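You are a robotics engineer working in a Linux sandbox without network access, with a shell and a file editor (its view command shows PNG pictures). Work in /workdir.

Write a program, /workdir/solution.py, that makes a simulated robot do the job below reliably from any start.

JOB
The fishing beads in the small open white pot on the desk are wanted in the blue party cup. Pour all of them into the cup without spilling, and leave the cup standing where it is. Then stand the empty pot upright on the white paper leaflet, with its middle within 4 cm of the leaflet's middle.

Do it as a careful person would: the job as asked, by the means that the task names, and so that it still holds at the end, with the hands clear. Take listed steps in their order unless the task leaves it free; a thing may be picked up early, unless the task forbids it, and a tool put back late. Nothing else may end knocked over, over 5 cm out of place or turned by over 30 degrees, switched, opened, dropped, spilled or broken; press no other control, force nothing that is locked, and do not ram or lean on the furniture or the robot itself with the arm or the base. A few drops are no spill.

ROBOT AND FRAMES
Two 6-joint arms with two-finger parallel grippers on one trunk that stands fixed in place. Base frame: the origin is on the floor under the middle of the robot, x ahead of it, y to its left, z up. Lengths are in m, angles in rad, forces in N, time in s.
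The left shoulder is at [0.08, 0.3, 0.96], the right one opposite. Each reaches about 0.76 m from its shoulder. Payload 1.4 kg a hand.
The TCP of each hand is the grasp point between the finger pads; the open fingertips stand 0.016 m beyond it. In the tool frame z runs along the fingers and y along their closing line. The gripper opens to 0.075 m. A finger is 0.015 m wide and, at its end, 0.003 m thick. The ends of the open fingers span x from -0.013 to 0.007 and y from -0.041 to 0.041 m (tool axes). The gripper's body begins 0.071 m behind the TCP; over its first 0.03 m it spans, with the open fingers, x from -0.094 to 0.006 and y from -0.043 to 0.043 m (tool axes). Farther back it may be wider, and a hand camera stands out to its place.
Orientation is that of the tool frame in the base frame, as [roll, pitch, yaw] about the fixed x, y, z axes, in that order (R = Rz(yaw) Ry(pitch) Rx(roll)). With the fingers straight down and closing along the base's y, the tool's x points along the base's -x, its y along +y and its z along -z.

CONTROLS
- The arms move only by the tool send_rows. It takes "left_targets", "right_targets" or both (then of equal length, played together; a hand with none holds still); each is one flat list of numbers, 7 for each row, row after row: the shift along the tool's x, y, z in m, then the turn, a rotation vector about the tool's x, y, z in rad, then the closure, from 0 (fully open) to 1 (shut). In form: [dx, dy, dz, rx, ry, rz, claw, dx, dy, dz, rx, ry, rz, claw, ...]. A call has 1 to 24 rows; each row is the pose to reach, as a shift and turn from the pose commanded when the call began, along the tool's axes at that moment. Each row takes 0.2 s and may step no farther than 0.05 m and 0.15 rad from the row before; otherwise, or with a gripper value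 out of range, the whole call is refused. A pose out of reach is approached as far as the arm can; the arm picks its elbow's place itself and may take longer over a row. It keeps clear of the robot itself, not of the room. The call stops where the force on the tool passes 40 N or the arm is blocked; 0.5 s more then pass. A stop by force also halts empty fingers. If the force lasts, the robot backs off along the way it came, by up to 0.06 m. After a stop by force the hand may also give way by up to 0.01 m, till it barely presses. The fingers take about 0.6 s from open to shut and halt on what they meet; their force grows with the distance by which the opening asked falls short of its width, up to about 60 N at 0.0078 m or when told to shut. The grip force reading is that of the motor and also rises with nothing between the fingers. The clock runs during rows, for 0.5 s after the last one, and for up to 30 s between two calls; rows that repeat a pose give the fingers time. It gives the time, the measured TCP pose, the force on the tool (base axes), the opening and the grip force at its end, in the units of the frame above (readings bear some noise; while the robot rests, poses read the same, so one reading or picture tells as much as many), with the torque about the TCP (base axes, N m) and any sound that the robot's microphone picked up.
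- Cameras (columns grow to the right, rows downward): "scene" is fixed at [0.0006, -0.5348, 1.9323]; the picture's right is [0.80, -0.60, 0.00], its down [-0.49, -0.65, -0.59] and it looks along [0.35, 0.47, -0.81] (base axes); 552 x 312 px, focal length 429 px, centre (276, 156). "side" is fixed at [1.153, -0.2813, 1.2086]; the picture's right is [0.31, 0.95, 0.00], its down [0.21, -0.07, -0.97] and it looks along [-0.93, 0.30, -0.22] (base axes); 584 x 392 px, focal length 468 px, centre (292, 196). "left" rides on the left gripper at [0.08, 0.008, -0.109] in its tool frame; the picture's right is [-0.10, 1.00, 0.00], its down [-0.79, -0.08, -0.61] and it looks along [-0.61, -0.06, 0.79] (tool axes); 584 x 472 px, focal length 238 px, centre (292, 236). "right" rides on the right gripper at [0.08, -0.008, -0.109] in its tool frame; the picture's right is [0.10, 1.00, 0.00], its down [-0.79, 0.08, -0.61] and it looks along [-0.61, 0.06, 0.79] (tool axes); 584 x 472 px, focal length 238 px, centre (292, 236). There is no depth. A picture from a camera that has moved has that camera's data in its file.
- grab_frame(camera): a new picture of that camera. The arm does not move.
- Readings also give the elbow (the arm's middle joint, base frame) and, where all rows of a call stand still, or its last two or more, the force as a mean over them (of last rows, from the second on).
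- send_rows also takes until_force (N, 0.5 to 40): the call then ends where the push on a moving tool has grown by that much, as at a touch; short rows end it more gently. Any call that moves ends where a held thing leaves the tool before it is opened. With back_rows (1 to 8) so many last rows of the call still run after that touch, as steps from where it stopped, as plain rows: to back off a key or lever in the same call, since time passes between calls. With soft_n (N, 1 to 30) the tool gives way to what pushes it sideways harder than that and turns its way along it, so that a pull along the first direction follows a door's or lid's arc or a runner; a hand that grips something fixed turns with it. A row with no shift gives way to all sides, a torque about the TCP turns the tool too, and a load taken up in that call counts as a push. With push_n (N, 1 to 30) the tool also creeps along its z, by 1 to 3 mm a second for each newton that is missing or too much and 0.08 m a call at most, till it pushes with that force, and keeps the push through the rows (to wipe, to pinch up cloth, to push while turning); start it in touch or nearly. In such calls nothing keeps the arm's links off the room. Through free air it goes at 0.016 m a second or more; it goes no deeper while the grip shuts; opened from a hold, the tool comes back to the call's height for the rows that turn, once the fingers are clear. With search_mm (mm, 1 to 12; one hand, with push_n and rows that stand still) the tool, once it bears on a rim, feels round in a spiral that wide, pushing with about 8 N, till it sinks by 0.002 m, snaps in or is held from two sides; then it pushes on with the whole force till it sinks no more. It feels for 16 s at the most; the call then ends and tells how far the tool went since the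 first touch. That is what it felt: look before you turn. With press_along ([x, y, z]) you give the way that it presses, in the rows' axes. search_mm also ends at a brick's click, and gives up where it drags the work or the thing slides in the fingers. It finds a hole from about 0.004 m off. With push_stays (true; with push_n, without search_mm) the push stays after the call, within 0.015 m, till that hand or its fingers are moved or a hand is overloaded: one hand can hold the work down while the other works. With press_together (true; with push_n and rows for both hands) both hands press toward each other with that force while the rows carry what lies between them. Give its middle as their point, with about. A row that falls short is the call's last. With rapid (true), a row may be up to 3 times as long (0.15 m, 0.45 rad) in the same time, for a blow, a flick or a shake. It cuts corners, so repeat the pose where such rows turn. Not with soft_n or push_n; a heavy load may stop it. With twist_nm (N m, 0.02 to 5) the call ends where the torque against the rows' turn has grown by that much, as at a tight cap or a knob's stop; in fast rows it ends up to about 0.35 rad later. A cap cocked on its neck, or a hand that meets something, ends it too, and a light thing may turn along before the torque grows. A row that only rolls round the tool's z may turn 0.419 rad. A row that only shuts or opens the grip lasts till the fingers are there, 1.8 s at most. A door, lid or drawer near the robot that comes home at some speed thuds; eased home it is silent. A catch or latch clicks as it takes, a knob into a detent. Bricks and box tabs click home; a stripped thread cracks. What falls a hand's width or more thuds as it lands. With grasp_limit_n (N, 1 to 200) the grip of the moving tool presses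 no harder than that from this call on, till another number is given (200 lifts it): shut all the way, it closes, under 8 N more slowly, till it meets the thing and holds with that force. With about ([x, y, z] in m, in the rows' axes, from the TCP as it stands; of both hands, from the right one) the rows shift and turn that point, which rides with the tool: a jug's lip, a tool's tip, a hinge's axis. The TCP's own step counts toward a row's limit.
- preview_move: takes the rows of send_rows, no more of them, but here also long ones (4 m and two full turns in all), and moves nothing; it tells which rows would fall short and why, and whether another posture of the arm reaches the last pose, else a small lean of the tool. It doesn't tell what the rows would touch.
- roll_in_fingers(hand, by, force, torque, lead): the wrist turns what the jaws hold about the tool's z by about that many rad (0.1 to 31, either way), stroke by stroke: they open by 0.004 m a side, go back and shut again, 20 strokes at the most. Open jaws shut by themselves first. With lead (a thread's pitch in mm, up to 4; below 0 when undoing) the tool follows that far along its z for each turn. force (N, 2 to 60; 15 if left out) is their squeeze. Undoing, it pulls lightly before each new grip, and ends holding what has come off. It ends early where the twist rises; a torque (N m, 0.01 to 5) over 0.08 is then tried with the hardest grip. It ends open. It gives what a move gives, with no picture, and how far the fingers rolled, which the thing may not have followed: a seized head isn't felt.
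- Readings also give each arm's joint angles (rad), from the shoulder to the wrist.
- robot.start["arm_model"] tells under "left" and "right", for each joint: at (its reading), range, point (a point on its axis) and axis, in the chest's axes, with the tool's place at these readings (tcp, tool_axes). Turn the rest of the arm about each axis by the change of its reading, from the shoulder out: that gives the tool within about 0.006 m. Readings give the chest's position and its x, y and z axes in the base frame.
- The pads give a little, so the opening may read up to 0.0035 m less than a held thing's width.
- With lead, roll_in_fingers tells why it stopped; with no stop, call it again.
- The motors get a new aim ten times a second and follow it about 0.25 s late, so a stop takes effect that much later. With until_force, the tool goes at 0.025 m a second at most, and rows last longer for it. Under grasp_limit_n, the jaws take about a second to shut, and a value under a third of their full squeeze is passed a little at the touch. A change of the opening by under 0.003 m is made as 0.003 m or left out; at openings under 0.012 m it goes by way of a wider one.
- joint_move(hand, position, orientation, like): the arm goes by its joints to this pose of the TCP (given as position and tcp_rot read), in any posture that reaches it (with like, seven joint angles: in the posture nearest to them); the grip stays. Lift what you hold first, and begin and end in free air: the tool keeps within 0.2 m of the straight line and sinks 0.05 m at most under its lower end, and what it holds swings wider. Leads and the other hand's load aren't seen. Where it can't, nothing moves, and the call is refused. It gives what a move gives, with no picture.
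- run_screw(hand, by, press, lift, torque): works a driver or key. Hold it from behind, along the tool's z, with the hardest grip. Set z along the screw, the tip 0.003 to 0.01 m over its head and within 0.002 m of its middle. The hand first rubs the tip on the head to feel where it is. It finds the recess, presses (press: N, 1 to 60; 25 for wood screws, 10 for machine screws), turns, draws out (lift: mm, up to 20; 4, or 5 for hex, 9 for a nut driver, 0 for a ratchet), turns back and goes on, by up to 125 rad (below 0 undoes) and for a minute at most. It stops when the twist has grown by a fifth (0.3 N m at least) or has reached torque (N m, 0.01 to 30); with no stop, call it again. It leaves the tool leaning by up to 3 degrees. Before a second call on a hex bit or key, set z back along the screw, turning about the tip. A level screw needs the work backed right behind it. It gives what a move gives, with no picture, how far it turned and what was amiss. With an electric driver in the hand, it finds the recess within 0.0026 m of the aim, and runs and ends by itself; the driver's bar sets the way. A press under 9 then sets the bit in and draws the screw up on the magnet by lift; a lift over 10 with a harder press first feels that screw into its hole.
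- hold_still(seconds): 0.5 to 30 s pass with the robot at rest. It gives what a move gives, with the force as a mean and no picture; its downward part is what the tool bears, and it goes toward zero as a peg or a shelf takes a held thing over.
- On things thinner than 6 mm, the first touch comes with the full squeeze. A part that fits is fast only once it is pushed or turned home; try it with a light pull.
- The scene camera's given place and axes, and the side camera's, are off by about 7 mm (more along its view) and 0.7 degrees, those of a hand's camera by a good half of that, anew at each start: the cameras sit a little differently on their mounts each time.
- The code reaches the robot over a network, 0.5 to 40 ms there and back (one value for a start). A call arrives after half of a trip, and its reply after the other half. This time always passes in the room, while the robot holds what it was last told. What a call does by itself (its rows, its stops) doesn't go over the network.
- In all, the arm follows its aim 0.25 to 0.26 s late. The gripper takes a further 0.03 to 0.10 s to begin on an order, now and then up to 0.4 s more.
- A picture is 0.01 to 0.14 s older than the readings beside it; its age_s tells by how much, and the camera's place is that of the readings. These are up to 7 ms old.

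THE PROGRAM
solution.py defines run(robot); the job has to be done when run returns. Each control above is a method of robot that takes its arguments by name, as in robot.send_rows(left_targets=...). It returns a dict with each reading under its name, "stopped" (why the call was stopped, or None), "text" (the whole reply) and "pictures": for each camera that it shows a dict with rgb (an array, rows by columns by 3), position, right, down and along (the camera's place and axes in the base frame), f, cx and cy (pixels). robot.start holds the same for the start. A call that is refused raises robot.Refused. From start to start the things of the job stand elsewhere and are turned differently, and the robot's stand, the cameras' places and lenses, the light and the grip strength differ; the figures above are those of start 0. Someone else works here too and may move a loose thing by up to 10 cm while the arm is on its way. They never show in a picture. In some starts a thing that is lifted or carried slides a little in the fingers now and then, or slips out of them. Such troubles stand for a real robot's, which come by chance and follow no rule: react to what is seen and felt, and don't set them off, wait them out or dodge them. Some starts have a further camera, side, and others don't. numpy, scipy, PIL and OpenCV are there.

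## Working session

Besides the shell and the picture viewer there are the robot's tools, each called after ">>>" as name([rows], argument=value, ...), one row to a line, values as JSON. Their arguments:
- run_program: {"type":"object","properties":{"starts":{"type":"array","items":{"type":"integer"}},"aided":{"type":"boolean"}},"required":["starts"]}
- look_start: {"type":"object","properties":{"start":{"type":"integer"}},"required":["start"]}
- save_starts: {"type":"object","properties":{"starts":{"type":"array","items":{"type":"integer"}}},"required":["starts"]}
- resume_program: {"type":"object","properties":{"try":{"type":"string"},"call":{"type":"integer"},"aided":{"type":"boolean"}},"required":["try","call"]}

Start 0 reads:
clock: 0.0
left_position: [0.3942, 0.2998, 0.8875]
left_tcp_rot: [3.133, -0.012, 3.131]
left_contact_force: [-0.3, -0.2, -0.3]
left_moment: [0.01, 0.02, 0.0]
left_opening: 0.075
left_gripper_force: 0.1
left_joint angles: [0.005, 0.466, 0.0, 1.621, 1.068, 1.58, -0.005]
left_elbow: [0.199, 0.2989, 1.1959]
right_position: [0.3978, -0.3026, 0.8844]
right_tcp_rot: [-3.135, 0.003, -3.142]
right_contact_force: [-0.4, 0.0, -0.1]
right_moment: [0.01, -0.01, 0.02]
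right_opening: 0.075
right_gripper_force: 0.0
right_joint angles: [-0.003, 0.468, 0.0, 1.628, 1.044, 1.578, -0.005]
right_elbow: [0.1992, -0.3008, 1.196]
chest position: [-0.0001, 0.0, 0.9599]
chest axes: [[1.0, 0.0, 0.0], [0.0, 1.0, 0.0], [0.0, 0.0, 1.0]]
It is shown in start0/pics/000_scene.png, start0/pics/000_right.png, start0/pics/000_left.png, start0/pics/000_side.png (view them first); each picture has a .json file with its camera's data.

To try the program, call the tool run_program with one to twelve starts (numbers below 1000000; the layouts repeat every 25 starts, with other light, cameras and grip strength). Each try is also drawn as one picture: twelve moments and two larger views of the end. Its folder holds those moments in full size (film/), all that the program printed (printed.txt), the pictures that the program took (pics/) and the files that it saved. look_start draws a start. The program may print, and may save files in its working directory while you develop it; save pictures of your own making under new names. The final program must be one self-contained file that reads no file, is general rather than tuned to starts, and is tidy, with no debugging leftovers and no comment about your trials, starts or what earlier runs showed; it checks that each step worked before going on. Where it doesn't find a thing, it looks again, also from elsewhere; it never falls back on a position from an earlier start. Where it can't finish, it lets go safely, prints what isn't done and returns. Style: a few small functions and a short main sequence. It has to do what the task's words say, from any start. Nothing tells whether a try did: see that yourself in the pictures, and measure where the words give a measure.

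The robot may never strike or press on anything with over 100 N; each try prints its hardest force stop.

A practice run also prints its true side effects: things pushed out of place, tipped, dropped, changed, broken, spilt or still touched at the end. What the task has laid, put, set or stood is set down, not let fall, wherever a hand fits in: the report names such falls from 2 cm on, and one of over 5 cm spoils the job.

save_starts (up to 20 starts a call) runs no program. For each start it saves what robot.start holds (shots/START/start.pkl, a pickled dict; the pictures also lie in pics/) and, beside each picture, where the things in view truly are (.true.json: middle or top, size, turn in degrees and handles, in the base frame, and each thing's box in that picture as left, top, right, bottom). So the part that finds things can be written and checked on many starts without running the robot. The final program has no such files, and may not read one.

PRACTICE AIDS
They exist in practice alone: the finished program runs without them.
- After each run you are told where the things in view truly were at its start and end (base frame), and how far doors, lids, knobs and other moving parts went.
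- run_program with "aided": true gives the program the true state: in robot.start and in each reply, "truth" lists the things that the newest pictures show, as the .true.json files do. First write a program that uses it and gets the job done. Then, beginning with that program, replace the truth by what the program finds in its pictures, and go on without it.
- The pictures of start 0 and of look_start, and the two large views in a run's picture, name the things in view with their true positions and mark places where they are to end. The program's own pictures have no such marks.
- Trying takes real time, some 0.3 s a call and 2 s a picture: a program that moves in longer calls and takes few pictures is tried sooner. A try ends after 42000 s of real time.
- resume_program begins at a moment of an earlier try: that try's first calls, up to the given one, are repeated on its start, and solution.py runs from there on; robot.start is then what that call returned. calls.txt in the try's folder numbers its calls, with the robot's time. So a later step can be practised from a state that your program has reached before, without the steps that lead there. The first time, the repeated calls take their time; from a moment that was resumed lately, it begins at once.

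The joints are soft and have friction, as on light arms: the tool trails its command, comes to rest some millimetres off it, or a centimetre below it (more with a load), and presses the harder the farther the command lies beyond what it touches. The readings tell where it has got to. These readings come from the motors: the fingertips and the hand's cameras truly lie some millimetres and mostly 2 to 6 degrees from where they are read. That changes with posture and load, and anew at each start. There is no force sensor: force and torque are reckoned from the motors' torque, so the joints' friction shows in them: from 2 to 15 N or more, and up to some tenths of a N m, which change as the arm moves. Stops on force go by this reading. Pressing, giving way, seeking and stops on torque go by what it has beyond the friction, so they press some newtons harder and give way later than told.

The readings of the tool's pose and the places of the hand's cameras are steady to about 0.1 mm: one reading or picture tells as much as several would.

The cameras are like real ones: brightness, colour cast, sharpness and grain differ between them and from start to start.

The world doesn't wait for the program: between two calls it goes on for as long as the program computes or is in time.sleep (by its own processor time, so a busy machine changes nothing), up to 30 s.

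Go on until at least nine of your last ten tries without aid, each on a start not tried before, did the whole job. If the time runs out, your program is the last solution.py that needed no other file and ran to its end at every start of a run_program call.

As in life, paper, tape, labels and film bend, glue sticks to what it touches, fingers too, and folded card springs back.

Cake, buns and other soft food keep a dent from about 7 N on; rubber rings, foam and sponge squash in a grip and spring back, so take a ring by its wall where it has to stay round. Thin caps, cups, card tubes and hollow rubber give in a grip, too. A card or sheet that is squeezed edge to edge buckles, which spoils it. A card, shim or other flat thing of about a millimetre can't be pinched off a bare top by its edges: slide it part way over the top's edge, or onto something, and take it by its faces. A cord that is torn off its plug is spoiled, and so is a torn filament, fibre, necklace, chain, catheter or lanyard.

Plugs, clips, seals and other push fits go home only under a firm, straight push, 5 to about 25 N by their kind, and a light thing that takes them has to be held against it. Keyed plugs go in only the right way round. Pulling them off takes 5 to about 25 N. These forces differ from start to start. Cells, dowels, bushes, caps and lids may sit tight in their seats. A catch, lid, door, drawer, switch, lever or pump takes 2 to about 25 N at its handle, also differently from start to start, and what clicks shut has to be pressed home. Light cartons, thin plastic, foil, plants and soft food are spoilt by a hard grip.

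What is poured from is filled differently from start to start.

```bash
cd /workdir; ls -laR . | head -50; cat start0/pics/*.json; nproc; python3 -V
```

```text
.:
total 16
drwxr-xr-x  4 agent agent 4096 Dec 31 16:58 .
drwxr-xr-x 22 root  root  4096 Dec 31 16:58 ..
drwxr-xr-x  2 agent agent 4096 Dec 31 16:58 pics
drwxr-xr-x  3 agent agent 4096 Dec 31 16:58 start0

./pics:
total 8
drwxr-xr-x 2 agent agent 4096 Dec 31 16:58 .
drwxr-xr-x 4 agent agent 4096 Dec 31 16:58 ..

./start0:
total 12
drwxr-xr-x 3 agent agent 4096 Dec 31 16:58 .
drwxr-xr-x 4 agent agent 4096 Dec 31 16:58 ..
drwxr-xr-x 2 agent agent 4096 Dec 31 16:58 pics

./start0/pics:
total 1532
drwxr-xr-x 2 agent agent   4096 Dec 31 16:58 .
drwxr-xr-x 3 agent agent   4096 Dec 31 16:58 ..
-rw-r--r-- 1 agent agent    198 Jan  1  1970 000_left.json
-rw-r--r-- 1 agent agent 355870 Jan  1  1970 000_left.png
-rw-r--r-- 1 agent agent    197 Jan  1  1970 000_right.json
-rw-r--r-- 1 agent agent 513182 Jan  1  1970 000_right.png
-rw-r--r-- 1 agent agent    198 Jan  1  1970 000_scene.json
-rw-r--r-- 1 agent agent 296797 Jan  1  1970 000_scene.png
-rw-r--r-- 1 agent agent    195 Jan  1  1970 000_side.json
-rw-r--r-- 1 agent agent 371232 Jan  1  1970 000_side.png
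{"position": [0.3149, 0.3072, 0.9984], "right": [0.1093, 0.994, 0.0088], "down": [0.7935, -0.0926, 0.6015], "along": [0.5987, -0.0587, -0.7989], "f": 237.8, "cx": 292.0, "cy": 236.0, "age_s": 0.048}{"position": [0.3175, -0.3095, 0.9941], "right": [-0.097, 0.9953, -0.0046], "down": [0.785, 0.0794, 0.6143], "along": [0.6118, 0.056, -0.7891], "f": 237.8, "cx": 292.0, "cy": 236.0, "age_s": 0.031}{"position": [0.0006, -0.5348, 1.9323], "right": [0.7991, -0.6013, 0.0], "down": [-0.4866, -0.6466, -0.5875], "along": [0.3532, 0.4694, -0.8093], "f": 428.6, "cx": 276.0, "cy": 156.0, "age_s": 0.04}{"position": [1.153, -0.2813, 1.2086], "right": [0.311, 0.9504, 0.0], "down": [0.2136, -0.0699, -0.9744], "along": [-0.9261, 0.303, -0.2247], "f": 467.8, "cx": 292.0, "cy": 196.0, "age_s": 0.023}2
Python 3.13.15
```

View /workdir/start0/pics/000_scene.png

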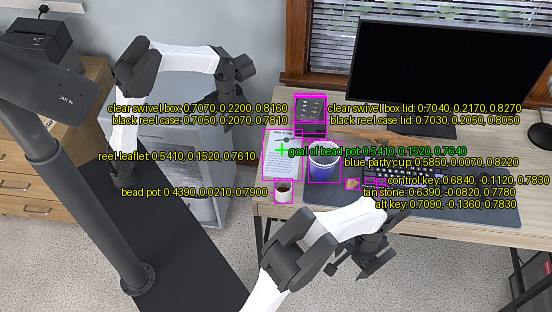

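View /workdir/start0/pics/000_right.png

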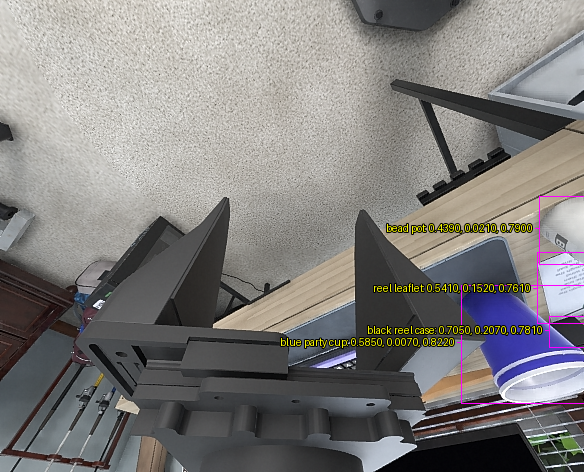

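View /workdir/start0/pics/000_left.png

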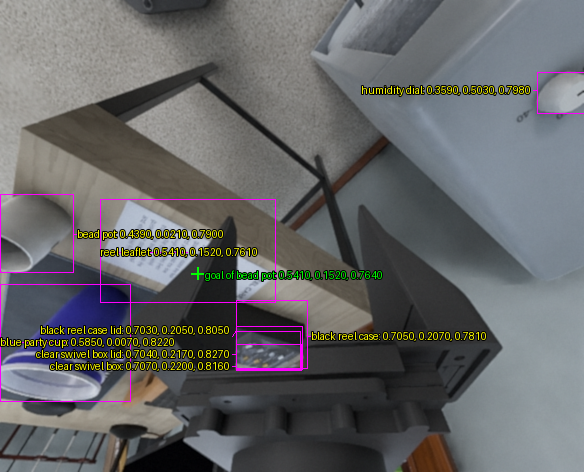

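View /workdir/start0/pics/000_side.png

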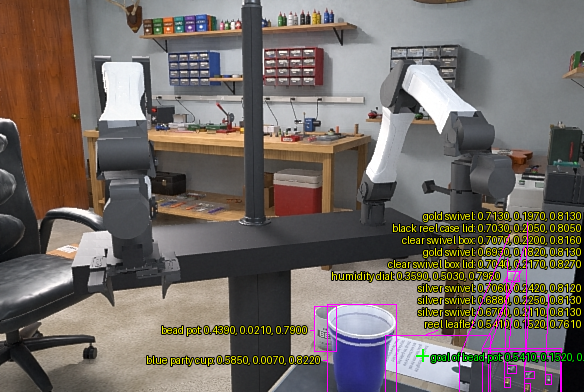

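>>> save_starts(starts=[0,1,2,3,4,5,6,7,8,9,10,11,12,13,14,15,16,17,18,19])

```text
shots/0: start.pkl, pics/000_scene.true.json, pics/000_right.true.json, pics/000_left.true.json, pics/000_side.true.json
shots/1: start.pkl, pics/000_scene.true.json, pics/000_right.true.json, pics/000_left.true.json, pics/000_side.true.json
shots/2: start.pkl, pics/000_scene.true.json, pics/000_right.true.json, pics/000_left.true.json, pics/000_side.true.json
shots/3: start.pkl, pics/000_scene.true.json, pics/000_right.true.json, pics/000_left.true.json, pics/000_side.true.json
shots/4: start.pkl, pics/000_scene.true.json, pics/000_right.true.json, pics/000_left.true.json, pics/000_side.true.json
shots/5: start.pkl, pics/000_scene.true.json, pics/000_right.true.json, pics/000_left.true.json, pics/000_side.true.json
shots/6: start.pkl, pics/000_scene.true.json, pics/000_right.true.json, pics/000_left.true.json, pics/000_side.true.json
shots/7: start.pkl, pics/000_scene.true.json, pics/000_right.true.json, pics/000_left.true.json, pics/000_side.true.json
shots/8: start.pkl, pics/000_scene.true.json, pics/000_right.true.json, pics/000_left.true.json, pics/000_side.true.json
shots/9: start.pkl, pics/000_scene.true.json, pics/000_right.true.json, pics/000_left.true.json, pics/000_side.true.json
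shots/10: start.pkl, pics/000_scene.true.json, pics/000_right.true.json, pics/000_left.true.json, pics/000_side.true.json
shots/11: start.pkl, pics/000_scene.true.json, pics/000_right.true.json, pics/000_left.true.json, pics/000_side.true.json
shots/12: start.pkl, pics/000_scene.true.json, pics/000_right.true.json, pics/000_left.true.json, pics/000_side.true.json
shots/13: start.pkl, pics/000_scene.true.json, pics/000_right.true.json, pics/000_left.true.json, pics/000_side.true.json
shots/14: start.pkl, pics/000_scene.true.json, pics/000_right.true.json, pics/000_left.true.json, pics/000_side.true.json
shots/15: start.pkl, pics/000_scene.true.json, pics/000_right.true.json, pics/000_left.true.json, pics/000_side.true.json
shots/16: start.pkl, pics/000_scene.true.json, pics/000_right.true.json, pics/000_left.true.json, pics/000_side.true.json
shots/17: start.pkl, pics/000_scene.true.json, pics/000_right.true.json, pics/000_left.true.json, pics/000_side.true.json
shots/18: start.pkl, pics/000_scene.true.json, pics/000_right.true.json, pics/000_left.true.json, pics/000_side.true.json
shots/19: start.pkl, pics/000_scene.true.json, pics/000_right.true.json, pics/000_left.true.json, pics/000_side.true.json
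```

```bash
cd /workdir; ls -R shots | head -40; ls pics | head
```

```text
shots:
0
1
10
11
12
13
14
15
16
17
18
19
2
3
4
5
6
7
8
9

shots/0:
pics
start.pkl

shots/0/pics:
000_left.json
000_left.png
000_left.true.json
000_right.json
000_right.png
000_right.true.json
000_scene.json
000_scene.png
000_scene.true.json
000_side.json
000_side.png
000_side.true.json
```

```bash
cd /workdir; cat shots/0/pics/000_scene.true.json; echo; python3 -c "
import pickle
s=pickle.load(open('shots/0/start.pkl','rb'))
for k,v in s.items():
    if k=='pictures':
        for c,p in v.items(): print(c,{a:(b.shape if a=='rgb' else b) for a,b in p.items()})
    else: print(k,':',v)
"
```

```text
{"time_s": 0.0, "things": [{"name": "bead pot", "centre": [0.439, 0.021, 0.79], "size": [0.056, 0.056, 0.06], "yaw": 78.0, "tilt": 0, "foot_top_z": [0.76, 0.82], "box": [274, 178, 292, 203]}, {"name": "blue party cup", "centre": [0.585, 0.007, 0.822], "size": [0.096, 0.091, 0.118], "yaw": 126.0, "tilt": 0, "foot_top_z": [0.763, 0.881], "box": [308, 140, 340, 182]}, {"name": "reel leaflet", "centre": [0.541, 0.152, 0.761], "size": [0.115, 0.2, 0.001], "yaw": -45.0, "tilt": 0, "foot_top_z": [0.76, 0.761], "box": [262, 129, 302, 180]}, {"name": "humidity dial", "centre": [0.359, 0.503, 0.798], "handles": [[0.359, 0.503, 0.801]], "moves": "turns", "axis": [0.0, 0.0, -1.0], "pivot": [0.359, 0.503, 0.79], "now": 0.0, "shut_open": [0.0, 180.0]}, {"name": "silver swivel", "centre": [0.67, 0.211, 0.813], "size": [0.024, 0.006, 0.006], "yaw": -66.0, "tilt": 1, "foot_top_z": [0.81, 0.816]}, {"name": "silver swivel", "centre": [0.688, 0.225, 0.813], "size": [0.024, 0.006, 0.006], "yaw": -65.0, "tilt": 1, "foot_top_z": [0.81, 0.816]}, {"name": "silver swivel", "centre": [0.706, 0.242, 0.812], "size": [0.024, 0.006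, 0.006], "yaw": -42.0, "tilt": 1, "foot_top_z": [0.809, 0.816]}, {"name": "clear swivel box lid", "centre": [0.704, 0.217, 0.827], "handles": [[0.659, 0.18, 0.828]], "moves": "turns", "axis": [-0.63, 0.78, 0.0], "pivot": [0.752, 0.255, 0.826], "now": -0.0, "shut_open": [0.0, 110.0], "box": [294, 93, 324, 121]}, {"name": "gold swivel", "centre": [0.693, 0.182, 0.813], "size": [0.024, 0.006, 0.006], "yaw": -46.0, "tilt": 1, "foot_top_z": [0.81, 0.816]}, {"name": "clear swivel box", "centre": [0.707, 0.22, 0.816], "size": [0.085, 0.11, 0.018], "yaw": -51.0, "tilt": 1, "foot_top_z": [0.806, 0.825], "box": [294, 94, 324, 123]}, {"name": "black reel case lid", "centre": [0.703, 0.205, 0.805], "handles": [[0.651, 0.145, 0.805]], "moves": "turns", "axis": [-0.75, 0.66, 0.0], "pivot": [0.756, 0.266, 0.804], "now": -0.0, "shut_open": [0.0, 110.0], "box": [294, 97, 326, 133]}, {"name": "gold swivel", "centre": [0.713, 0.197, 0.813], "size": [0.024, 0.006, 0.006], "yaw": -50.0, "tilt": 1, "foot_top_z": [0.81, 0.816]}, {"name": "black reel case", "centre": [0.705, 0.207, 0.781], "size": [0.11, 0.15, 0.042], "yaw": -41.0, "tilt": 1, "foot_top_z": [0.76, 0.803], "box": [294, 96, 326, 138]}, {"name": "tan stone", "centre": [0.639, -0.082, 0.778], "size": [0.05, 0.035, 0.03], "yaw": -25.0, "tilt": 0, "foot_top_z": [0.763, 0.793], "box": [345, 178, 359, 189]}, {"name": "control key", "centre": [0.684, -0.112, 0.783], "handles": [[0.684, -0.112, 0.786]], "moves": "slides", "axis": [0.0, 0.0, -1.0], "now": -0.0, "shut_open": [0.0, 0.003], "box": [365, 177, 374, 183]}, {"name": "alt key", "centre": [0.709, -0.136, 0.783], "handles": [[0.709, -0.136, 0.786]], "moves": "slides", "axis": [0.0, 0.0, -1.0], "now": -0.0, "shut_open": [0.0, 0.003], "box": [376, 178, 385, 184]}]}
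stopped : None
text : clock: 0.0
left_position: [0.3942, 0.2998, 0.8875]
left_tcp_rot: [3.133, -0.012, 3.131]
left_contact_force: [-0.3, -0.2, -0.3]
left_moment: [0.01, 0.02, 0.0]
left_opening: 0.075
left_gripper_force: 0.1
left_joint angles: [0.005, 0.466, 0.0, 1.621, 1.068, 1.58, -0.005]
left_elbow: [0.199, 0.2989, 1.1959]
right_position: [0.3978, -0.3026, 0.8844]
right_tcp_rot: [-3.135, 0.003, -3.142]
right_contact_force: [-0.4, 0.0, -0.1]
right_moment: [0.01, -0.01, 0.02]
right_opening: 0.075
right_gripper_force: 0.0
right_joint angles: [-0.003, 0.468, 0.0, 1.628, 1.044, 1.578, -0.005]
right_elbow: [0.1992, -0.3008, 1.196]
chest position: [-0.0001, 0.0, 0.9599]
chest axes: [[1.0, 0.0, 0.0], [0.0, 1.0, 0.0], [0.0, 0.0, 1.0]]
clock : 0.0
left_position : [0.3942, 0.2998, 0.8875]
left_tcp_rot : [3.133, -0.012, 3.131]
left_contact_force : [-0.3, -0.2, -0.3]
left_moment : [0.01, 0.02, 0.0]
left_opening : 0.075
left_gripper_force : 0.1
left_joint angles : [0.005, 0.466, 0.0, 1.621, 1.068, 1.58, -0.005]
left_elbow : [0.199, 0.2989, 1.1959]
right_position : [0.3978, -0.3026, 0.8844]
right_tcp_rot : [-3.135, 0.003, -3.142]
right_contact_force : [-0.4, 0.0, -0.1]
right_moment : [0.01, -0.01, 0.02]
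right_opening : 0.075
right_gripper_force : 0.0
right_joint angles : [-0.003, 0.468, 0.0, 1.628, 1.044, 1.578, -0.005]
right_elbow : [0.1992, -0.3008, 1.196]
chest position : [-0.0001, 0.0, 0.9599]
chest axes : [[1.0, 0.0, 0.0], [0.0, 1.0, 0.0], [0.0, 0.0, 1.0]]
scene {'position': array([ 6.0000e-04, -5.3480e-01,  1.9323e+00]), 'right': array([ 0.7991, -0.6013,  0.    ]), 'down': array([-0.4866, -0.6466, -0.5875]), 'along': array([ 0.3532,  0.4694, -0.8093]), 'f': 428.6, 'cx': 276.0, 'cy': 156.0, 'age_s': 0.04, 'rgb': (312, 552, 3)}
right {'position': array([ 0.3175, -0.3095,  0.9941]), 'right': array([-0.097 ,  0.9953, -0.0046]), 'down': array([0.785 , 0.0794, 0.6143]), 'along': array([ 0.6118,  0.056 , -0.7891]), 'f': 237.8, 'cx': 292.0, 'cy': 236.0, 'age_s': 0.031, 'rgb': (472, 584, 3)}
left {'position': array([0.3149, 0.3072, 0.9984]), 'right': array([0.1093, 0.994 , 0.0088]), 'down': array([ 0.7935, -0.0926,  0.6015]), 'along': array([ 0.5987, -0.0587, -0.7989]), 'f': 237.8, 'cx': 292.0, 'cy': 236.0, 'age_s': 0.048, 'rgb': (472, 584, 3)}
side {'position': array([ 1.153 , -0.2813,  1.2086]), 'right': array([0.311 , 0.9504, 0.    ]), 'down': array([ 0.2136, -0.0699, -0.9744]), 'along': array([-0.9261,  0.303 , -0.2247]), 'f': 467.8, 'cx': 292.0, 'cy': 196.0, 'age_s': 0.023, 'rgb': (392, 584, 3)}
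arm_model : {'left': {'at': [0.00506, 0.466, 0.0, 1.62071, 1.06762, 1.57917, -0.00576], 'range': [[-2.58309, 3.01942], [-1.53589, 2.05949], [0.0, 0.0], [0.03491, 3.05433], [-1.53589, 1.53589], [0.03491, 3.10669], [-2.05949, 2.05949]], 'point': [[0.06, 0.3, -0.0409], [0.08, 0.2999, 0.0], [0.08, 0.2999, 0.0], [0.1986, 0.2993, 0.2358], [0.4413, 0.298, 0.1671], [0.4799, 0.2979, 0.0926], [0.4399, 0.2984, 0.0579]], 'axis': [[0.0, 0.0, -1.0], [0.0051, 1.0, 0.0], [0.0, 0.0, 0.0], [0.0051, 1.0, 0.0], [0.0051, 1.0, 0.0], [0.9999, -0.0051, -0.0129], [0.0129, -0.0084, 0.9999]], 'slides': [False, False, False, False, False, False, False], 'tcp': [0.3942, 0.2999, -0.0726], 'tool_axes': [[-0.9999, 0.0109, 0.013], [0.011, 0.9999, 0.0083], [-0.0129, 0.0084, -0.9999]]}, 'right': {'at': [-0.00436, 0.46722, 0.0, 1.62839, 1.04301, 1.5769, -0.00489], 'range': [[-2.58309, 3.01942], [-1.53589, 2.05949], [0.0, 0.0], [0.03491, 3.05433], [-1.53589, 1.53589], [0.03491, 3.10669], [-2.05949, 2.05949]], 'point': [[0.06, -0.3, -0.0409], [0.08, -0.3001, 0.0], [0.08, -0.3001, 0.0], [0.1989, -0.3006, 0.2357], [0.441, -0.3016, 0.1649], [0.4807, -0.3018, 0.091], [0.4413, -0.3019, 0.0556]], 'axis': [[0.0, 0.0, 1.0], [0.0043, 1.0, 0.0], [0.0, 0.0, 0.0], [0.0043, 1.0, 0.0], [0.0043, 1.0, 0.0], [-1.0, 0.0043, -0.0031], [0.003, -0.0061, -1.0]], 'slides': [False, False, False, False, False, False, False], 'tcp': [0.3977, -0.3027, -0.0755], 'tool_axes': [[-1.0, -0.0006, -0.003], [-0.0005, 1.0, -0.0061], [0.003, -0.0061, -1.0]]}}
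```

>>> save_starts(starts=[20,21,22,23,24,25,26,27,28,29,30,31,32,33,34,35,36,37,38,39])

```text
shots/20: start.pkl, pics/000_scene.true.json, pics/000_right.true.json, pics/000_left.true.json, pics/000_side.true.json
shots/21: start.pkl, pics/000_scene.true.json, pics/000_right.true.json, pics/000_left.true.json, pics/000_side.true.json
shots/22: start.pkl, pics/000_scene.true.json, pics/000_right.true.json, pics/000_left.true.json, pics/000_side.true.json
shots/23: start.pkl, pics/000_scene.true.json, pics/000_right.true.json, pics/000_left.true.json, pics/000_side.true.json
shots/24: start.pkl, pics/000_scene.true.json, pics/000_right.true.json, pics/000_left.true.json, pics/000_side.true.json
shots/25: start.pkl, pics/000_scene.true.json, pics/000_right.true.json, pics/000_left.true.json, pics/000_side.true.json
shots/26: start.pkl, pics/000_scene.true.json, pics/000_right.true.json, pics/000_left.true.json, pics/000_side.true.json
shots/27: start.pkl, pics/000_scene.true.json, pics/000_right.true.json, pics/000_left.true.json, pics/000_side.true.json
shots/28: start.pkl, pics/000_scene.true.json, pics/000_right.true.json, pics/000_left.true.json, pics/000_side.true.json
shots/29: start.pkl, pics/000_scene.true.json, pics/000_right.true.json, pics/000_left.true.json, pics/000_side.true.json
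shots/30: start.pkl, pics/000_scene.true.json, pics/000_right.true.json, pics/000_left.true.json, pics/000_side.true.json
shots/31: start.pkl, pics/000_scene.true.json, pics/000_right.true.json, pics/000_left.true.json, pics/000_side.true.json
shots/32: start.pkl, pics/000_scene.true.json, pics/000_right.true.json, pics/000_left.true.json, pics/000_side.true.json
shots/33: start.pkl, pics/000_scene.true.json, pics/000_right.true.json, pics/000_left.true.json, pics/000_side.true.json
shots/34: start.pkl, pics/000_scene.true.json, pics/000_right.true.json, pics/000_left.true.json, pics/000_side.true.json
shots/35: start.pkl, pics/000_scene.true.json, pics/000_right.true.json, pics/000_left.true.json, pics/000_side.true.json
shots/36: start.pkl, pics/000_scene.true.json, pics/000_right.true.json, pics/000_left.true.json, pics/000_side.true.json
shots/37: start.pkl, pics/000_scene.true.json, pics/000_right.true.json, pics/000_left.true.json, pics/000_side.true.json
shots/38: start.pkl, pics/000_scene.true.json, pics/000_right.true.json, pics/000_left.true.json, pics/000_side.true.json
shots/39: start.pkl, pics/000_scene.true.json, pics/000_right.true.json, pics/000_left.true.json, pics/000_side.true.json
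```

```bash
cd /workdir; mkdir -p dev; cat > dev/tab.py <<'E'
import json,pickle,glob,numpy as np
for i in range(40):
    s=pickle.load(open(f'shots/{i}/start.pkl','rb'))
    T={}
    for f in glob.glob(f'shots/{i}/pics/*.true.json'):
        for t in json.load(open(f))['things']: T[t['name']]=t
    o=f'{i:2d} '
    for n in ['bead pot','blue party cup','reel leaflet','tan stone','black reel case']:
        t=T.get(n)
        o+= f" | {t['centre']} {t['size'] if n in('bead pot','blue party cup') else ''} {t['yaw']:.0f}" if t else ' | -'
    print(o, list(s['pictures']), s['chest position'])
    if i<25:print('      ',sorted(set(T)-{'bead pot','blue party cup','reel leaflet','tan stone','black reel case','silver swivel','gold swivel','clear swivel box','clear swivel box lid','black reel case lid'}), s['left_position'], s['right_position'], np.round(s['pictures']['scene']['position'],2))
E
python3 dev/tab.py
python3 -c "
from PIL import Image
for k in range(2):
  W=Image.new('RGB',(552*3,312*4))
  for j in range(12):
    W.paste(Image.open(f'shots/{k*12+j}/pics/000_scene.png'),(552*(j%3),312*(j//3)))
  W.save(f'dev/m{k}.png')
"
```

```text
 0  | [0.439, 0.021, 0.79] [0.056, 0.056, 0.06] 78 | [0.585, 0.007, 0.822] [0.096, 0.091, 0.118] 126 | [0.541, 0.152, 0.761]  -45 | [0.639, -0.082, 0.778]  -25 | [0.705, 0.207, 0.781]  -41 ['scene', 'right', 'left', 'side'] [-0.0001, 0.0, 0.9599]
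       ['alt key', 'control key', 'humidity dial'] [0.3942, 0.2998, 0.8875] [0.3978, -0.3026, 0.8844] [ 0.   -0.53  1.93]
 1  | [0.464, -0.062, 0.79] [0.056, 0.056, 0.06] 163 | [0.646, -0.062, 0.822] [0.096, 0.091, 0.118] 40 | [0.576, 0.046, 0.761]  -45 | [0.674, -0.188, 0.778]  -25 | - ['scene', 'right', 'left', 'side'] [0.0001, -0.0, 0.9599]
       ['a key', 'alt key', 'caps key', 'control key', 'humidity dial', 'left shift key', 'x key', 'z key'] [0.3979, 0.3026, 0.886] [0.3984, -0.3028, 0.8846] [0.92 0.12 1.65]
 2  | [0.411, -0.019, 0.79] [0.056, 0.056, 0.06] -133 | [0.617, -0.004, 0.822] [0.096, 0.091, 0.118] -139 | [0.506, 0.117, 0.761]  -45 | [0.603, -0.117, 0.778]  -25 | [0.67, 0.172, 0.781]  -41 ['scene', 'right', 'left', 'side'] [0.0001, -0.0001, 0.9601]
       ['alt key', 'control key', 'humidity dial'] [0.3968, 0.3016, 0.8855] [0.3981, -0.3029, 0.8843] [ 0.87 -0.21  1.62]
 3  | [0.384, 0.004, 0.79] [0.056, 0.056, 0.06] -154 | [0.518, -0.054, 0.822] [0.096, 0.091, 0.118] -64 | [0.506, 0.117, 0.761]  -45 | [0.603, -0.117, 0.778]  -25 | [0.67, 0.172, 0.781]  -41 ['scene', 'right', 'left', 'side'] [0.0002, -0.0, 0.9599]
       ['alt key', 'caps key', 'control key', 'humidity dial', 'left shift key', 'x key', 'z key'] [0.3943, 0.2995, 0.8887] [0.3972, -0.2973, 0.8842] [ 0.84 -0.37  1.56]
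 4  | [0.44, -0.057, 0.79] [0.056, 0.056, 0.06] -139 | [0.615, -0.042, 0.822] [0.096, 0.091, 0.118] 134 | [0.541, 0.081, 0.761]  -45 | [0.639, -0.152, 0.778]  -25 | - ['scene', 'right', 'left', 'side'] [0.0001, 0.0, 0.9599]
       ['alt key', 'caps key', 'control key', 'dehumidifier power button', 'humidity dial', 'left shift key', 'x key', 'z key'] [0.3985, 0.3013, 0.8903] [0.3976, -0.2994, 0.8872] [0.86 0.15 1.66]
 5  | [0.499, -0.028, 0.79] [0.056, 0.056, 0.06] -27 | [0.64, -0.078, 0.822] [0.096, 0.091, 0.118] -125 | [0.612, 0.081, 0.761]  -45 | [0.71, -0.152, 0.778]  -25 | - ['scene', 'right', 'left', 'side'] [-0.0, 0.0, 0.9599]
       ['alt key', 'control key', 'humidity dial', 'left shift key', 'z key'] [0.3967, 0.3008, 0.8844] [0.3967, -0.2974, 0.884] [0.89 0.26 1.67]
 6  | [0.445, 0.008, 0.79] [0.056, 0.056, 0.06] 51 | [0.665, 0.014, 0.822] [0.096, 0.091, 0.118] -45 | [0.576, 0.117, 0.761]  -45 | [0.674, -0.117, 0.778]  -25 | [0.74, 0.172, 0.781]  -41 ['scene', 'right', 'left', 'side'] [-0.0002, 0.0001, 0.9597]
       ['alt key', 'control key', 'dehumidifier power button', 'humidity dial', 'left shift key', 'x key', 'z key'] [0.398, 0.2991, 0.8852] [0.3969, -0.2976, 0.8842] [ 0.72 -0.6   1.45]
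 7  | [0.419, -0.031, 0.79] [0.056, 0.056, 0.06] -123 | [0.613, -0.037, 0.822] [0.096, 0.091, 0.118] 30 | [0.541, 0.081, 0.761]  -45 | [0.639, -0.152, 0.778]  -25 | - ['scene', 'right', 'left', 'side'] [-0.0001, 0.0003, 0.96]
       ['alt key', 'caps key', 'control key', 'humidity dial', 'left shift key', 'x key', 'z key'] [0.3975, 0.3006, 0.8857] [0.3976, -0.2987, 0.8845] [ 1.18 -0.25  1.84]
 8  | [0.468, 0.017, 0.79] [0.056, 0.056, 0.06] -151 | [0.612, 0.038, 0.822] [0.096, 0.091, 0.118] 29 | [0.541, 0.152, 0.761]  -45 | [0.639, -0.082, 0.778]  -25 | [0.705, 0.207, 0.781]  -41 ['scene', 'right', 'left', 'side'] [0.0001, -0.0002, 0.9601]
       ['alt key', 'control key', 'humidity dial', 'left shift key', 'space key', 'x key', 'z key'] [0.3976, 0.3017, 0.8849] [0.3971, -0.3029, 0.8841] [ 0.28 -0.52  1.59]
 9  | [0.433, -0.048, 0.79] [0.056, 0.056, 0.06] -104 | [0.603, -0.029, 0.822] [0.096, 0.091, 0.118] -136 | [0.541, 0.081, 0.761]  -45 | [0.639, -0.152, 0.778]  -25 | [0.705, 0.137, 0.781]  -41 ['scene', 'right', 'left', 'side'] [0.0001, 0.0, 0.96]
       ['alt key', 'caps key', 'control key', 'humidity dial', 'left shift key', 'x key', 'z key'] [0.3972, 0.3001, 0.8858] [0.3976, -0.2977, 0.884] [0.9  0.12 1.65]
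10  | [0.399, -0.01, 0.79] [0.056, 0.056, 0.06] -129 | [0.525, -0.041, 0.822] [0.096, 0.091, 0.118] 137 | [0.506, 0.117, 0.761]  -45 | [0.603, -0.117, 0.778]  -25 | [0.67, 0.172, 0.781]  -41 ['scene', 'right', 'left', 'side'] [0.0, -0.0, 0.96]
       ['alt key', 'control key', 'humidity dial', 'left shift key', 'z key'] [0.3974, 0.3006, 0.8849] [0.3981, -0.3015, 0.8842] [ 0.85 -0.51  1.42]
11  | [0.397, -0.002, 0.79] [0.056, 0.056, 0.06] -17 | [0.593, -0.062, 0.822] [0.096, 0.091, 0.118] -48 | [0.541, 0.081, 0.761]  -45 | [0.639, -0.152, 0.778]  -25 | - ['scene', 'right', 'left', 'side'] [0.0002, -0.0001, 0.9601]
       ['alt key', 'control key', 'humidity dial', 'left shift key', 'z key'] [0.3993, 0.3006, 0.8867] [0.3945, -0.2997, 0.8854] [ 0.25 -0.7   1.9 ]
12  | [0.491, -0.003, 0.79] [0.056, 0.056, 0.06] -95 | [0.684, 0.003, 0.822] [0.096, 0.091, 0.118] 144 | [0.576, 0.117, 0.761]  -45 | [0.674, -0.117, 0.778]  -25 | [0.74, 0.172, 0.781]  -41 ['scene', 'right', 'left', 'side'] [-0.0001, -0.0003, 0.96]
       ['alt key', 'control key', 'dehumidifier power button', 'humidity dial', 'left shift key', 'z key'] [0.3972, 0.3005, 0.8851] [0.3968, -0.3028, 0.8844] [ 0.76 -0.48  1.58]
13  | [0.381, 0.009, 0.79] [0.056, 0.056, 0.06] -35 | [0.583, 0.004, 0.822] [0.096, 0.091, 0.118] -59 | [0.506, 0.117, 0.761]  -45 | [0.603, -0.117, 0.778]  -25 | [0.67, 0.172, 0.781]  -41 ['scene', 'right', 'left', 'side'] [0.0, 0.0001, 0.9599]
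       ['alt key', 'c key', 'control key', 'humidity dial', 'left shift key', 'space key', 'x key'] [0.398, 0.3006, 0.8858] [0.3941, -0.3003, 0.8849] [ 0.96 -0.04  1.59]
14  | [0.455, -0.05, 0.79] [0.056, 0.056, 0.06] -169 | [0.629, -0.021, 0.822] [0.096, 0.091, 0.118] -45 | [0.541, 0.081, 0.761]  -45 | [0.639, -0.152, 0.778]  -25 | [0.705, 0.137, 0.781]  -41 ['scene', 'right', 'left', 'side'] [-0.0001, -0.0, 0.96]
       ['alt key', 'caps key', 'control key', 'dehumidifier power button', 'humidity dial', 'left shift key', 'z key'] [0.399, 0.3003, 0.8845] [0.3977, -0.2978, 0.8843] [ 0.63 -0.43  1.65]
15  | [0.412, -0.023, 0.79] [0.056, 0.056, 0.06] 153 | [0.629, -0.021, 0.822] [0.096, 0.091, 0.118] -45 | [0.541, 0.081, 0.761]  -45 | [0.639, -0.152, 0.778]  -25 | - ['scene', 'right', 'left', 'side'] [-0.0001, 0.0001, 0.9601]
       ['alt key', 'caps key', 'control key', 'dehumidifier power button', 'humidity dial', 'left shift key', 'x key', 'z key'] [0.3926, 0.3006, 0.8899] [0.3988, -0.3003, 0.8855] [ 0.42 -0.55  1.59]
16  | [0.402, -0.004, 0.79] [0.056, 0.056, 0.06] -112 | [0.641, -0.031, 0.822] [0.096, 0.091, 0.118] -46 | [0.541, 0.081, 0.761]  -45 | [0.639, -0.152, 0.778]  -25 | [0.705, 0.137, 0.781]  -41 ['scene', 'right', 'left', 'side'] [0.0001, -0.0001, 0.9599]
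       ['alt key', 'control key', 'humidity dial', 'left shift key', 'x key', 'z key'] [0.3983, 0.2994, 0.8928] [0.4006, -0.3008, 0.8897] [ 0.97 -0.38  1.46]
17  | [0.475, -0.003, 0.79] [0.056, 0.056, 0.06] -88 | [0.609, -0.033, 0.822] [0.096, 0.091, 0.118] -117 | [0.576, 0.117, 0.761]  -45 | [0.674, -0.117, 0.778]  -25 | [0.74, 0.172, 0.781]  -41 ['scene', 'right', 'left', 'side'] [0.0, 0.0002, 0.9603]
       ['alt key', 'control key', 'humidity dial', 'left shift key'] [0.3951, 0.2993, 0.8884] [0.4, -0.2997, 0.8862] [0.9  0.24 1.66]
18  | [0.454, 0.018, 0.79] [0.056, 0.056, 0.06] -45 | [0.59, 0.007, 0.822] [0.096, 0.091, 0.118] 39 | [0.541, 0.152, 0.761]  -45 | [0.639, -0.082, 0.778]  -25 | [0.705, 0.207, 0.781]  -41 ['scene', 'right', 'left', 'side'] [0.0003, -0.0, 0.9602]
       ['a key', 'humidity dial', 's key', 'space key', 'x key', 'z key'] [0.3936, 0.3013, 0.8878] [0.3991, -0.3001, 0.8847] [ 0.75 -0.49  1.54]
19  | [0.445, -0.033, 0.79] [0.056, 0.056, 0.06] -98 | [0.585, -0.047, 0.822] [0.096, 0.091, 0.118] -50 | [0.541, 0.081, 0.761]  -45 | [0.639, -0.152, 0.778]  -25 | [0.705, 0.137, 0.781]  -41 ['scene', 'right', 'left', 'side'] [0.0001, 0.0002, 0.9601]
       ['alt key', 'caps key', 'control key', 'humidity dial', 'left shift key', 'x key', 'z key'] [0.3938, 0.2992, 0.8884] [0.3959, -0.3018, 0.8844] [ 0.59 -0.58  1.53]
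20  | [0.453, -0.055, 0.79] [0.056, 0.056, 0.06] 98 | [0.619, -0.021, 0.822] [0.096, 0.091, 0.118] -38 | [0.541, 0.081, 0.761]  -45 | [0.639, -0.152, 0.778]  -25 | [0.705, 0.137, 0.781]  -41 ['scene', 'right', 'left', 'side'] [0.0001, -0.0, 0.9601]
       ['alt key', 'caps key', 'control key', 'humidity dial', 'left shift key', 'space key', 'z key'] [0.3969, 0.3004, 0.8854] [0.3936, -0.2978, 0.8842] [ 0.87 -0.25  1.63]
21  | [0.422, -0.006, 0.79] [0.056, 0.056, 0.06] 11 | [0.547, -0.026, 0.822] [0.096, 0.091, 0.118] -138 | [0.506, 0.117, 0.761]  -45 | [0.603, -0.117, 0.778]  -25 | [0.67, 0.172, 0.781]  -41 ['scene', 'right', 'left', 'side'] [-0.0001, -0.0, 0.96]
       ['alt key', 'c key', 'caps key', 'control key', 'humidity dial', 'left shift key', 'x key', 'z key'] [0.3981, 0.2996, 0.8845] [0.396, -0.3008, 0.8841] [ 0.33 -0.46  1.64]
22  | [0.427, -0.038, 0.79] [0.056, 0.056, 0.06] 109 | [0.665, -0.057, 0.822] [0.096, 0.091, 0.118] -45 | [0.576, 0.046, 0.761]  -45 | [0.674, -0.188, 0.778]  -25 | - ['scene', 'right', 'left', 'side'] [-0.0, -0.0001, 0.96]
       ['a key', 'alt key', 'caps key', 'control key', 'humidity dial', 'left shift key', 'tab key', 'x key', 'z key'] [0.3959, 0.301, 0.8865] [0.3972, -0.2973, 0.8843] [ 0.87 -0.52  1.46]
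23  | [0.429, -0.025, 0.79] [0.056, 0.056, 0.06] 155 | [0.588, -0.069, 0.822] [0.096, 0.091, 0.118] 139 | [0.541, 0.081, 0.761]  -45 | [0.639, -0.152, 0.778]  -25 | [0.705, 0.137, 0.781]  -41 ['scene', 'right', 'left', 'side'] [0.0001, 0.0001, 0.9597]
       ['alt key', 'caps key', 'control key', 'humidity dial', 'left shift key', 'x key', 'z key'] [0.3936, 0.2998, 0.8881] [0.3969, -0.3022, 0.8843] [ 0.97 -0.44  1.39]
24  | [0.392, 0.014, 0.79] [0.056, 0.056, 0.06] 117 | [0.571, -0.005, 0.822] [0.096, 0.091, 0.118] 46 | [0.506, 0.117, 0.761]  -45 | [0.603, -0.117, 0.778]  -25 | [0.67, 0.172, 0.781]  -41 ['scene', 'right', 'left', 'side'] [0.0001, 0.0002, 0.96]
       ['a key', 'b key', 'humidity dial', 'q key', 's key', 'space key', 'v key'] [0.3976, 0.3002, 0.8866] [0.3982, -0.2999, 0.8856] [ 0.86 -0.43  1.49]
25  | [0.439, 0.021, 0.79] [0.056, 0.056, 0.06] 78 | [0.585, 0.007, 0.822] [0.096, 0.091, 0.118] 126 | [0.541, 0.152, 0.761]  -45 | [0.639, -0.082, 0.778]  -25 | [0.705, 0.207, 0.781]  -41 ['scene', 'right', 'left', 'side'] [-0.0001, -0.0, 0.9601]
26  | [0.464, -0.062, 0.79] [0.056, 0.056, 0.06] 163 | [0.646, -0.062, 0.822] [0.096, 0.091, 0.118] 40 | [0.576, 0.046, 0.761]  -45 | [0.674, -0.188, 0.778]  -25 | - ['scene', 'right', 'left', 'side'] [0.0001, -0.0001, 0.9599]
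27  | [0.411, -0.019, 0.79] [0.056, 0.056, 0.06] -133 | [0.617, -0.004, 0.822] [0.096, 0.091, 0.118] -139 | [0.506, 0.117, 0.761]  -45 | [0.603, -0.117, 0.778]  -25 | - ['scene', 'right', 'left', 'side'] [0.0001, -0.0002, 0.96]
28  | [0.384, 0.004, 0.79] [0.056, 0.056, 0.06] -154 | [0.518, -0.054, 0.822] [0.096, 0.091, 0.118] -64 | [0.506, 0.117, 0.761]  -45 | [0.603, -0.117, 0.778]  -25 | [0.67, 0.172, 0.781]  -41 ['scene', 'right', 'left', 'side'] [0.0, -0.0001, 0.9598]
29  | [0.44, -0.057, 0.79] [0.056, 0.056, 0.06] -139 | [0.615, -0.042, 0.822] [0.096, 0.091, 0.118] 134 | [0.541, 0.081, 0.761]  -45 | [0.639, -0.152, 0.778]  -25 | [0.705, 0.137, 0.781]  -41 ['scene', 'right', 'left', 'side'] [0.0, 0.0, 0.96]
30  | [0.499, -0.028, 0.79] [0.056, 0.056, 0.06] -27 | [0.64, -0.078, 0.822] [0.096, 0.091, 0.118] -125 | [0.612, 0.081, 0.761]  -45 | [0.71, -0.152, 0.778]  -25 | - ['scene', 'right', 'left', 'side'] [-0.0001, 0.0001, 0.9601]
31  | [0.445, 0.008, 0.79] [0.056, 0.056, 0.06] 51 | [0.665, 0.014, 0.822] [0.096, 0.091, 0.118] -45 | [0.576, 0.117, 0.761]  -45 | [0.674, -0.117, 0.778]  -25 | [0.74, 0.172, 0.781]  -41 ['scene', 'right', 'left', 'side'] [0.0001, 0.0003, 0.9599]
32  | [0.419, -0.031, 0.79] [0.056, 0.056, 0.06] -123 | [0.613, -0.037, 0.822] [0.096, 0.091, 0.118] 30 | [0.541, 0.081, 0.761]  -45 | [0.639, -0.152, 0.778]  -25 | - ['scene', 'right', 'left', 'side'] [-0.0, -0.0, 0.9598]
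33  | [0.468, 0.017, 0.79] [0.056, 0.056, 0.06] -151 | [0.612, 0.038, 0.822] [0.096, 0.091, 0.118] 29 | [0.541, 0.152, 0.761]  -45 | [0.639, -0.082, 0.778]  -25 | [0.705, 0.207, 0.781]  -41 ['scene', 'right', 'left', 'side'] [-0.0, 0.0, 0.9599]
34  | [0.433, -0.048, 0.79] [0.056, 0.056, 0.06] -104 | [0.603, -0.029, 0.822] [0.096, 0.091, 0.118] -136 | [0.541, 0.081, 0.761]  -45 | [0.639, -0.152, 0.778]  -25 | [0.705, 0.137, 0.781]  -41 ['scene', 'right', 'left', 'side'] [0.0002, 0.0001, 0.9599]
35  | [0.399, -0.01, 0.79] [0.056, 0.056, 0.06] -129 | [0.525, -0.041, 0.822] [0.096, 0.091, 0.118] 137 | [0.506, 0.117, 0.761]  -45 | - | [0.67, 0.172, 0.781]  -41 ['scene', 'right', 'left', 'side'] [0.0, -0.0001, 0.96]
36  | [0.397, -0.002, 0.79] [0.056, 0.056, 0.06] -17 | [0.593, -0.062, 0.822] [0.096, 0.091, 0.118] -48 | [0.541, 0.081, 0.761]  -45 | [0.639, -0.152, 0.778]  -25 | [0.705, 0.137, 0.781]  -41 ['scene', 'right', 'left', 'side'] [0.0001, -0.0001, 0.96]
37  | [0.491, -0.003, 0.79] [0.056, 0.056, 0.06] -95 | [0.684, 0.003, 0.822] [0.096, 0.091, 0.118] 144 | [0.576, 0.117, 0.761]  -45 | [0.674, -0.117, 0.778]  -25 | [0.74, 0.172, 0.781]  -41 ['scene', 'right', 'left', 'side'] [0.0002, 0.0002, 0.9601]
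38  | [0.381, 0.009, 0.79] [0.056, 0.056, 0.06] -35 | [0.583, 0.004, 0.822] [0.096, 0.091, 0.118] -59 | [0.506, 0.117, 0.761]  -45 | [0.603, -0.117, 0.778]  -25 | [0.67, 0.172, 0.781]  -41 ['scene', 'right', 'left', 'side'] [0.0, 0.0001, 0.9599]
39  | [0.455, -0.05, 0.79] [0.056, 0.056, 0.06] -169 | [0.629, -0.021, 0.822] [0.096, 0.091, 0.118] -45 | [0.541, 0.081, 0.761]  -45 | [0.639, -0.152, 0.778]  -25 | [0.705, 0.137, 0.781]  -41 ['scene', 'right', 'left', 'side'] [0.0001, -0.0001, 0.96]
```

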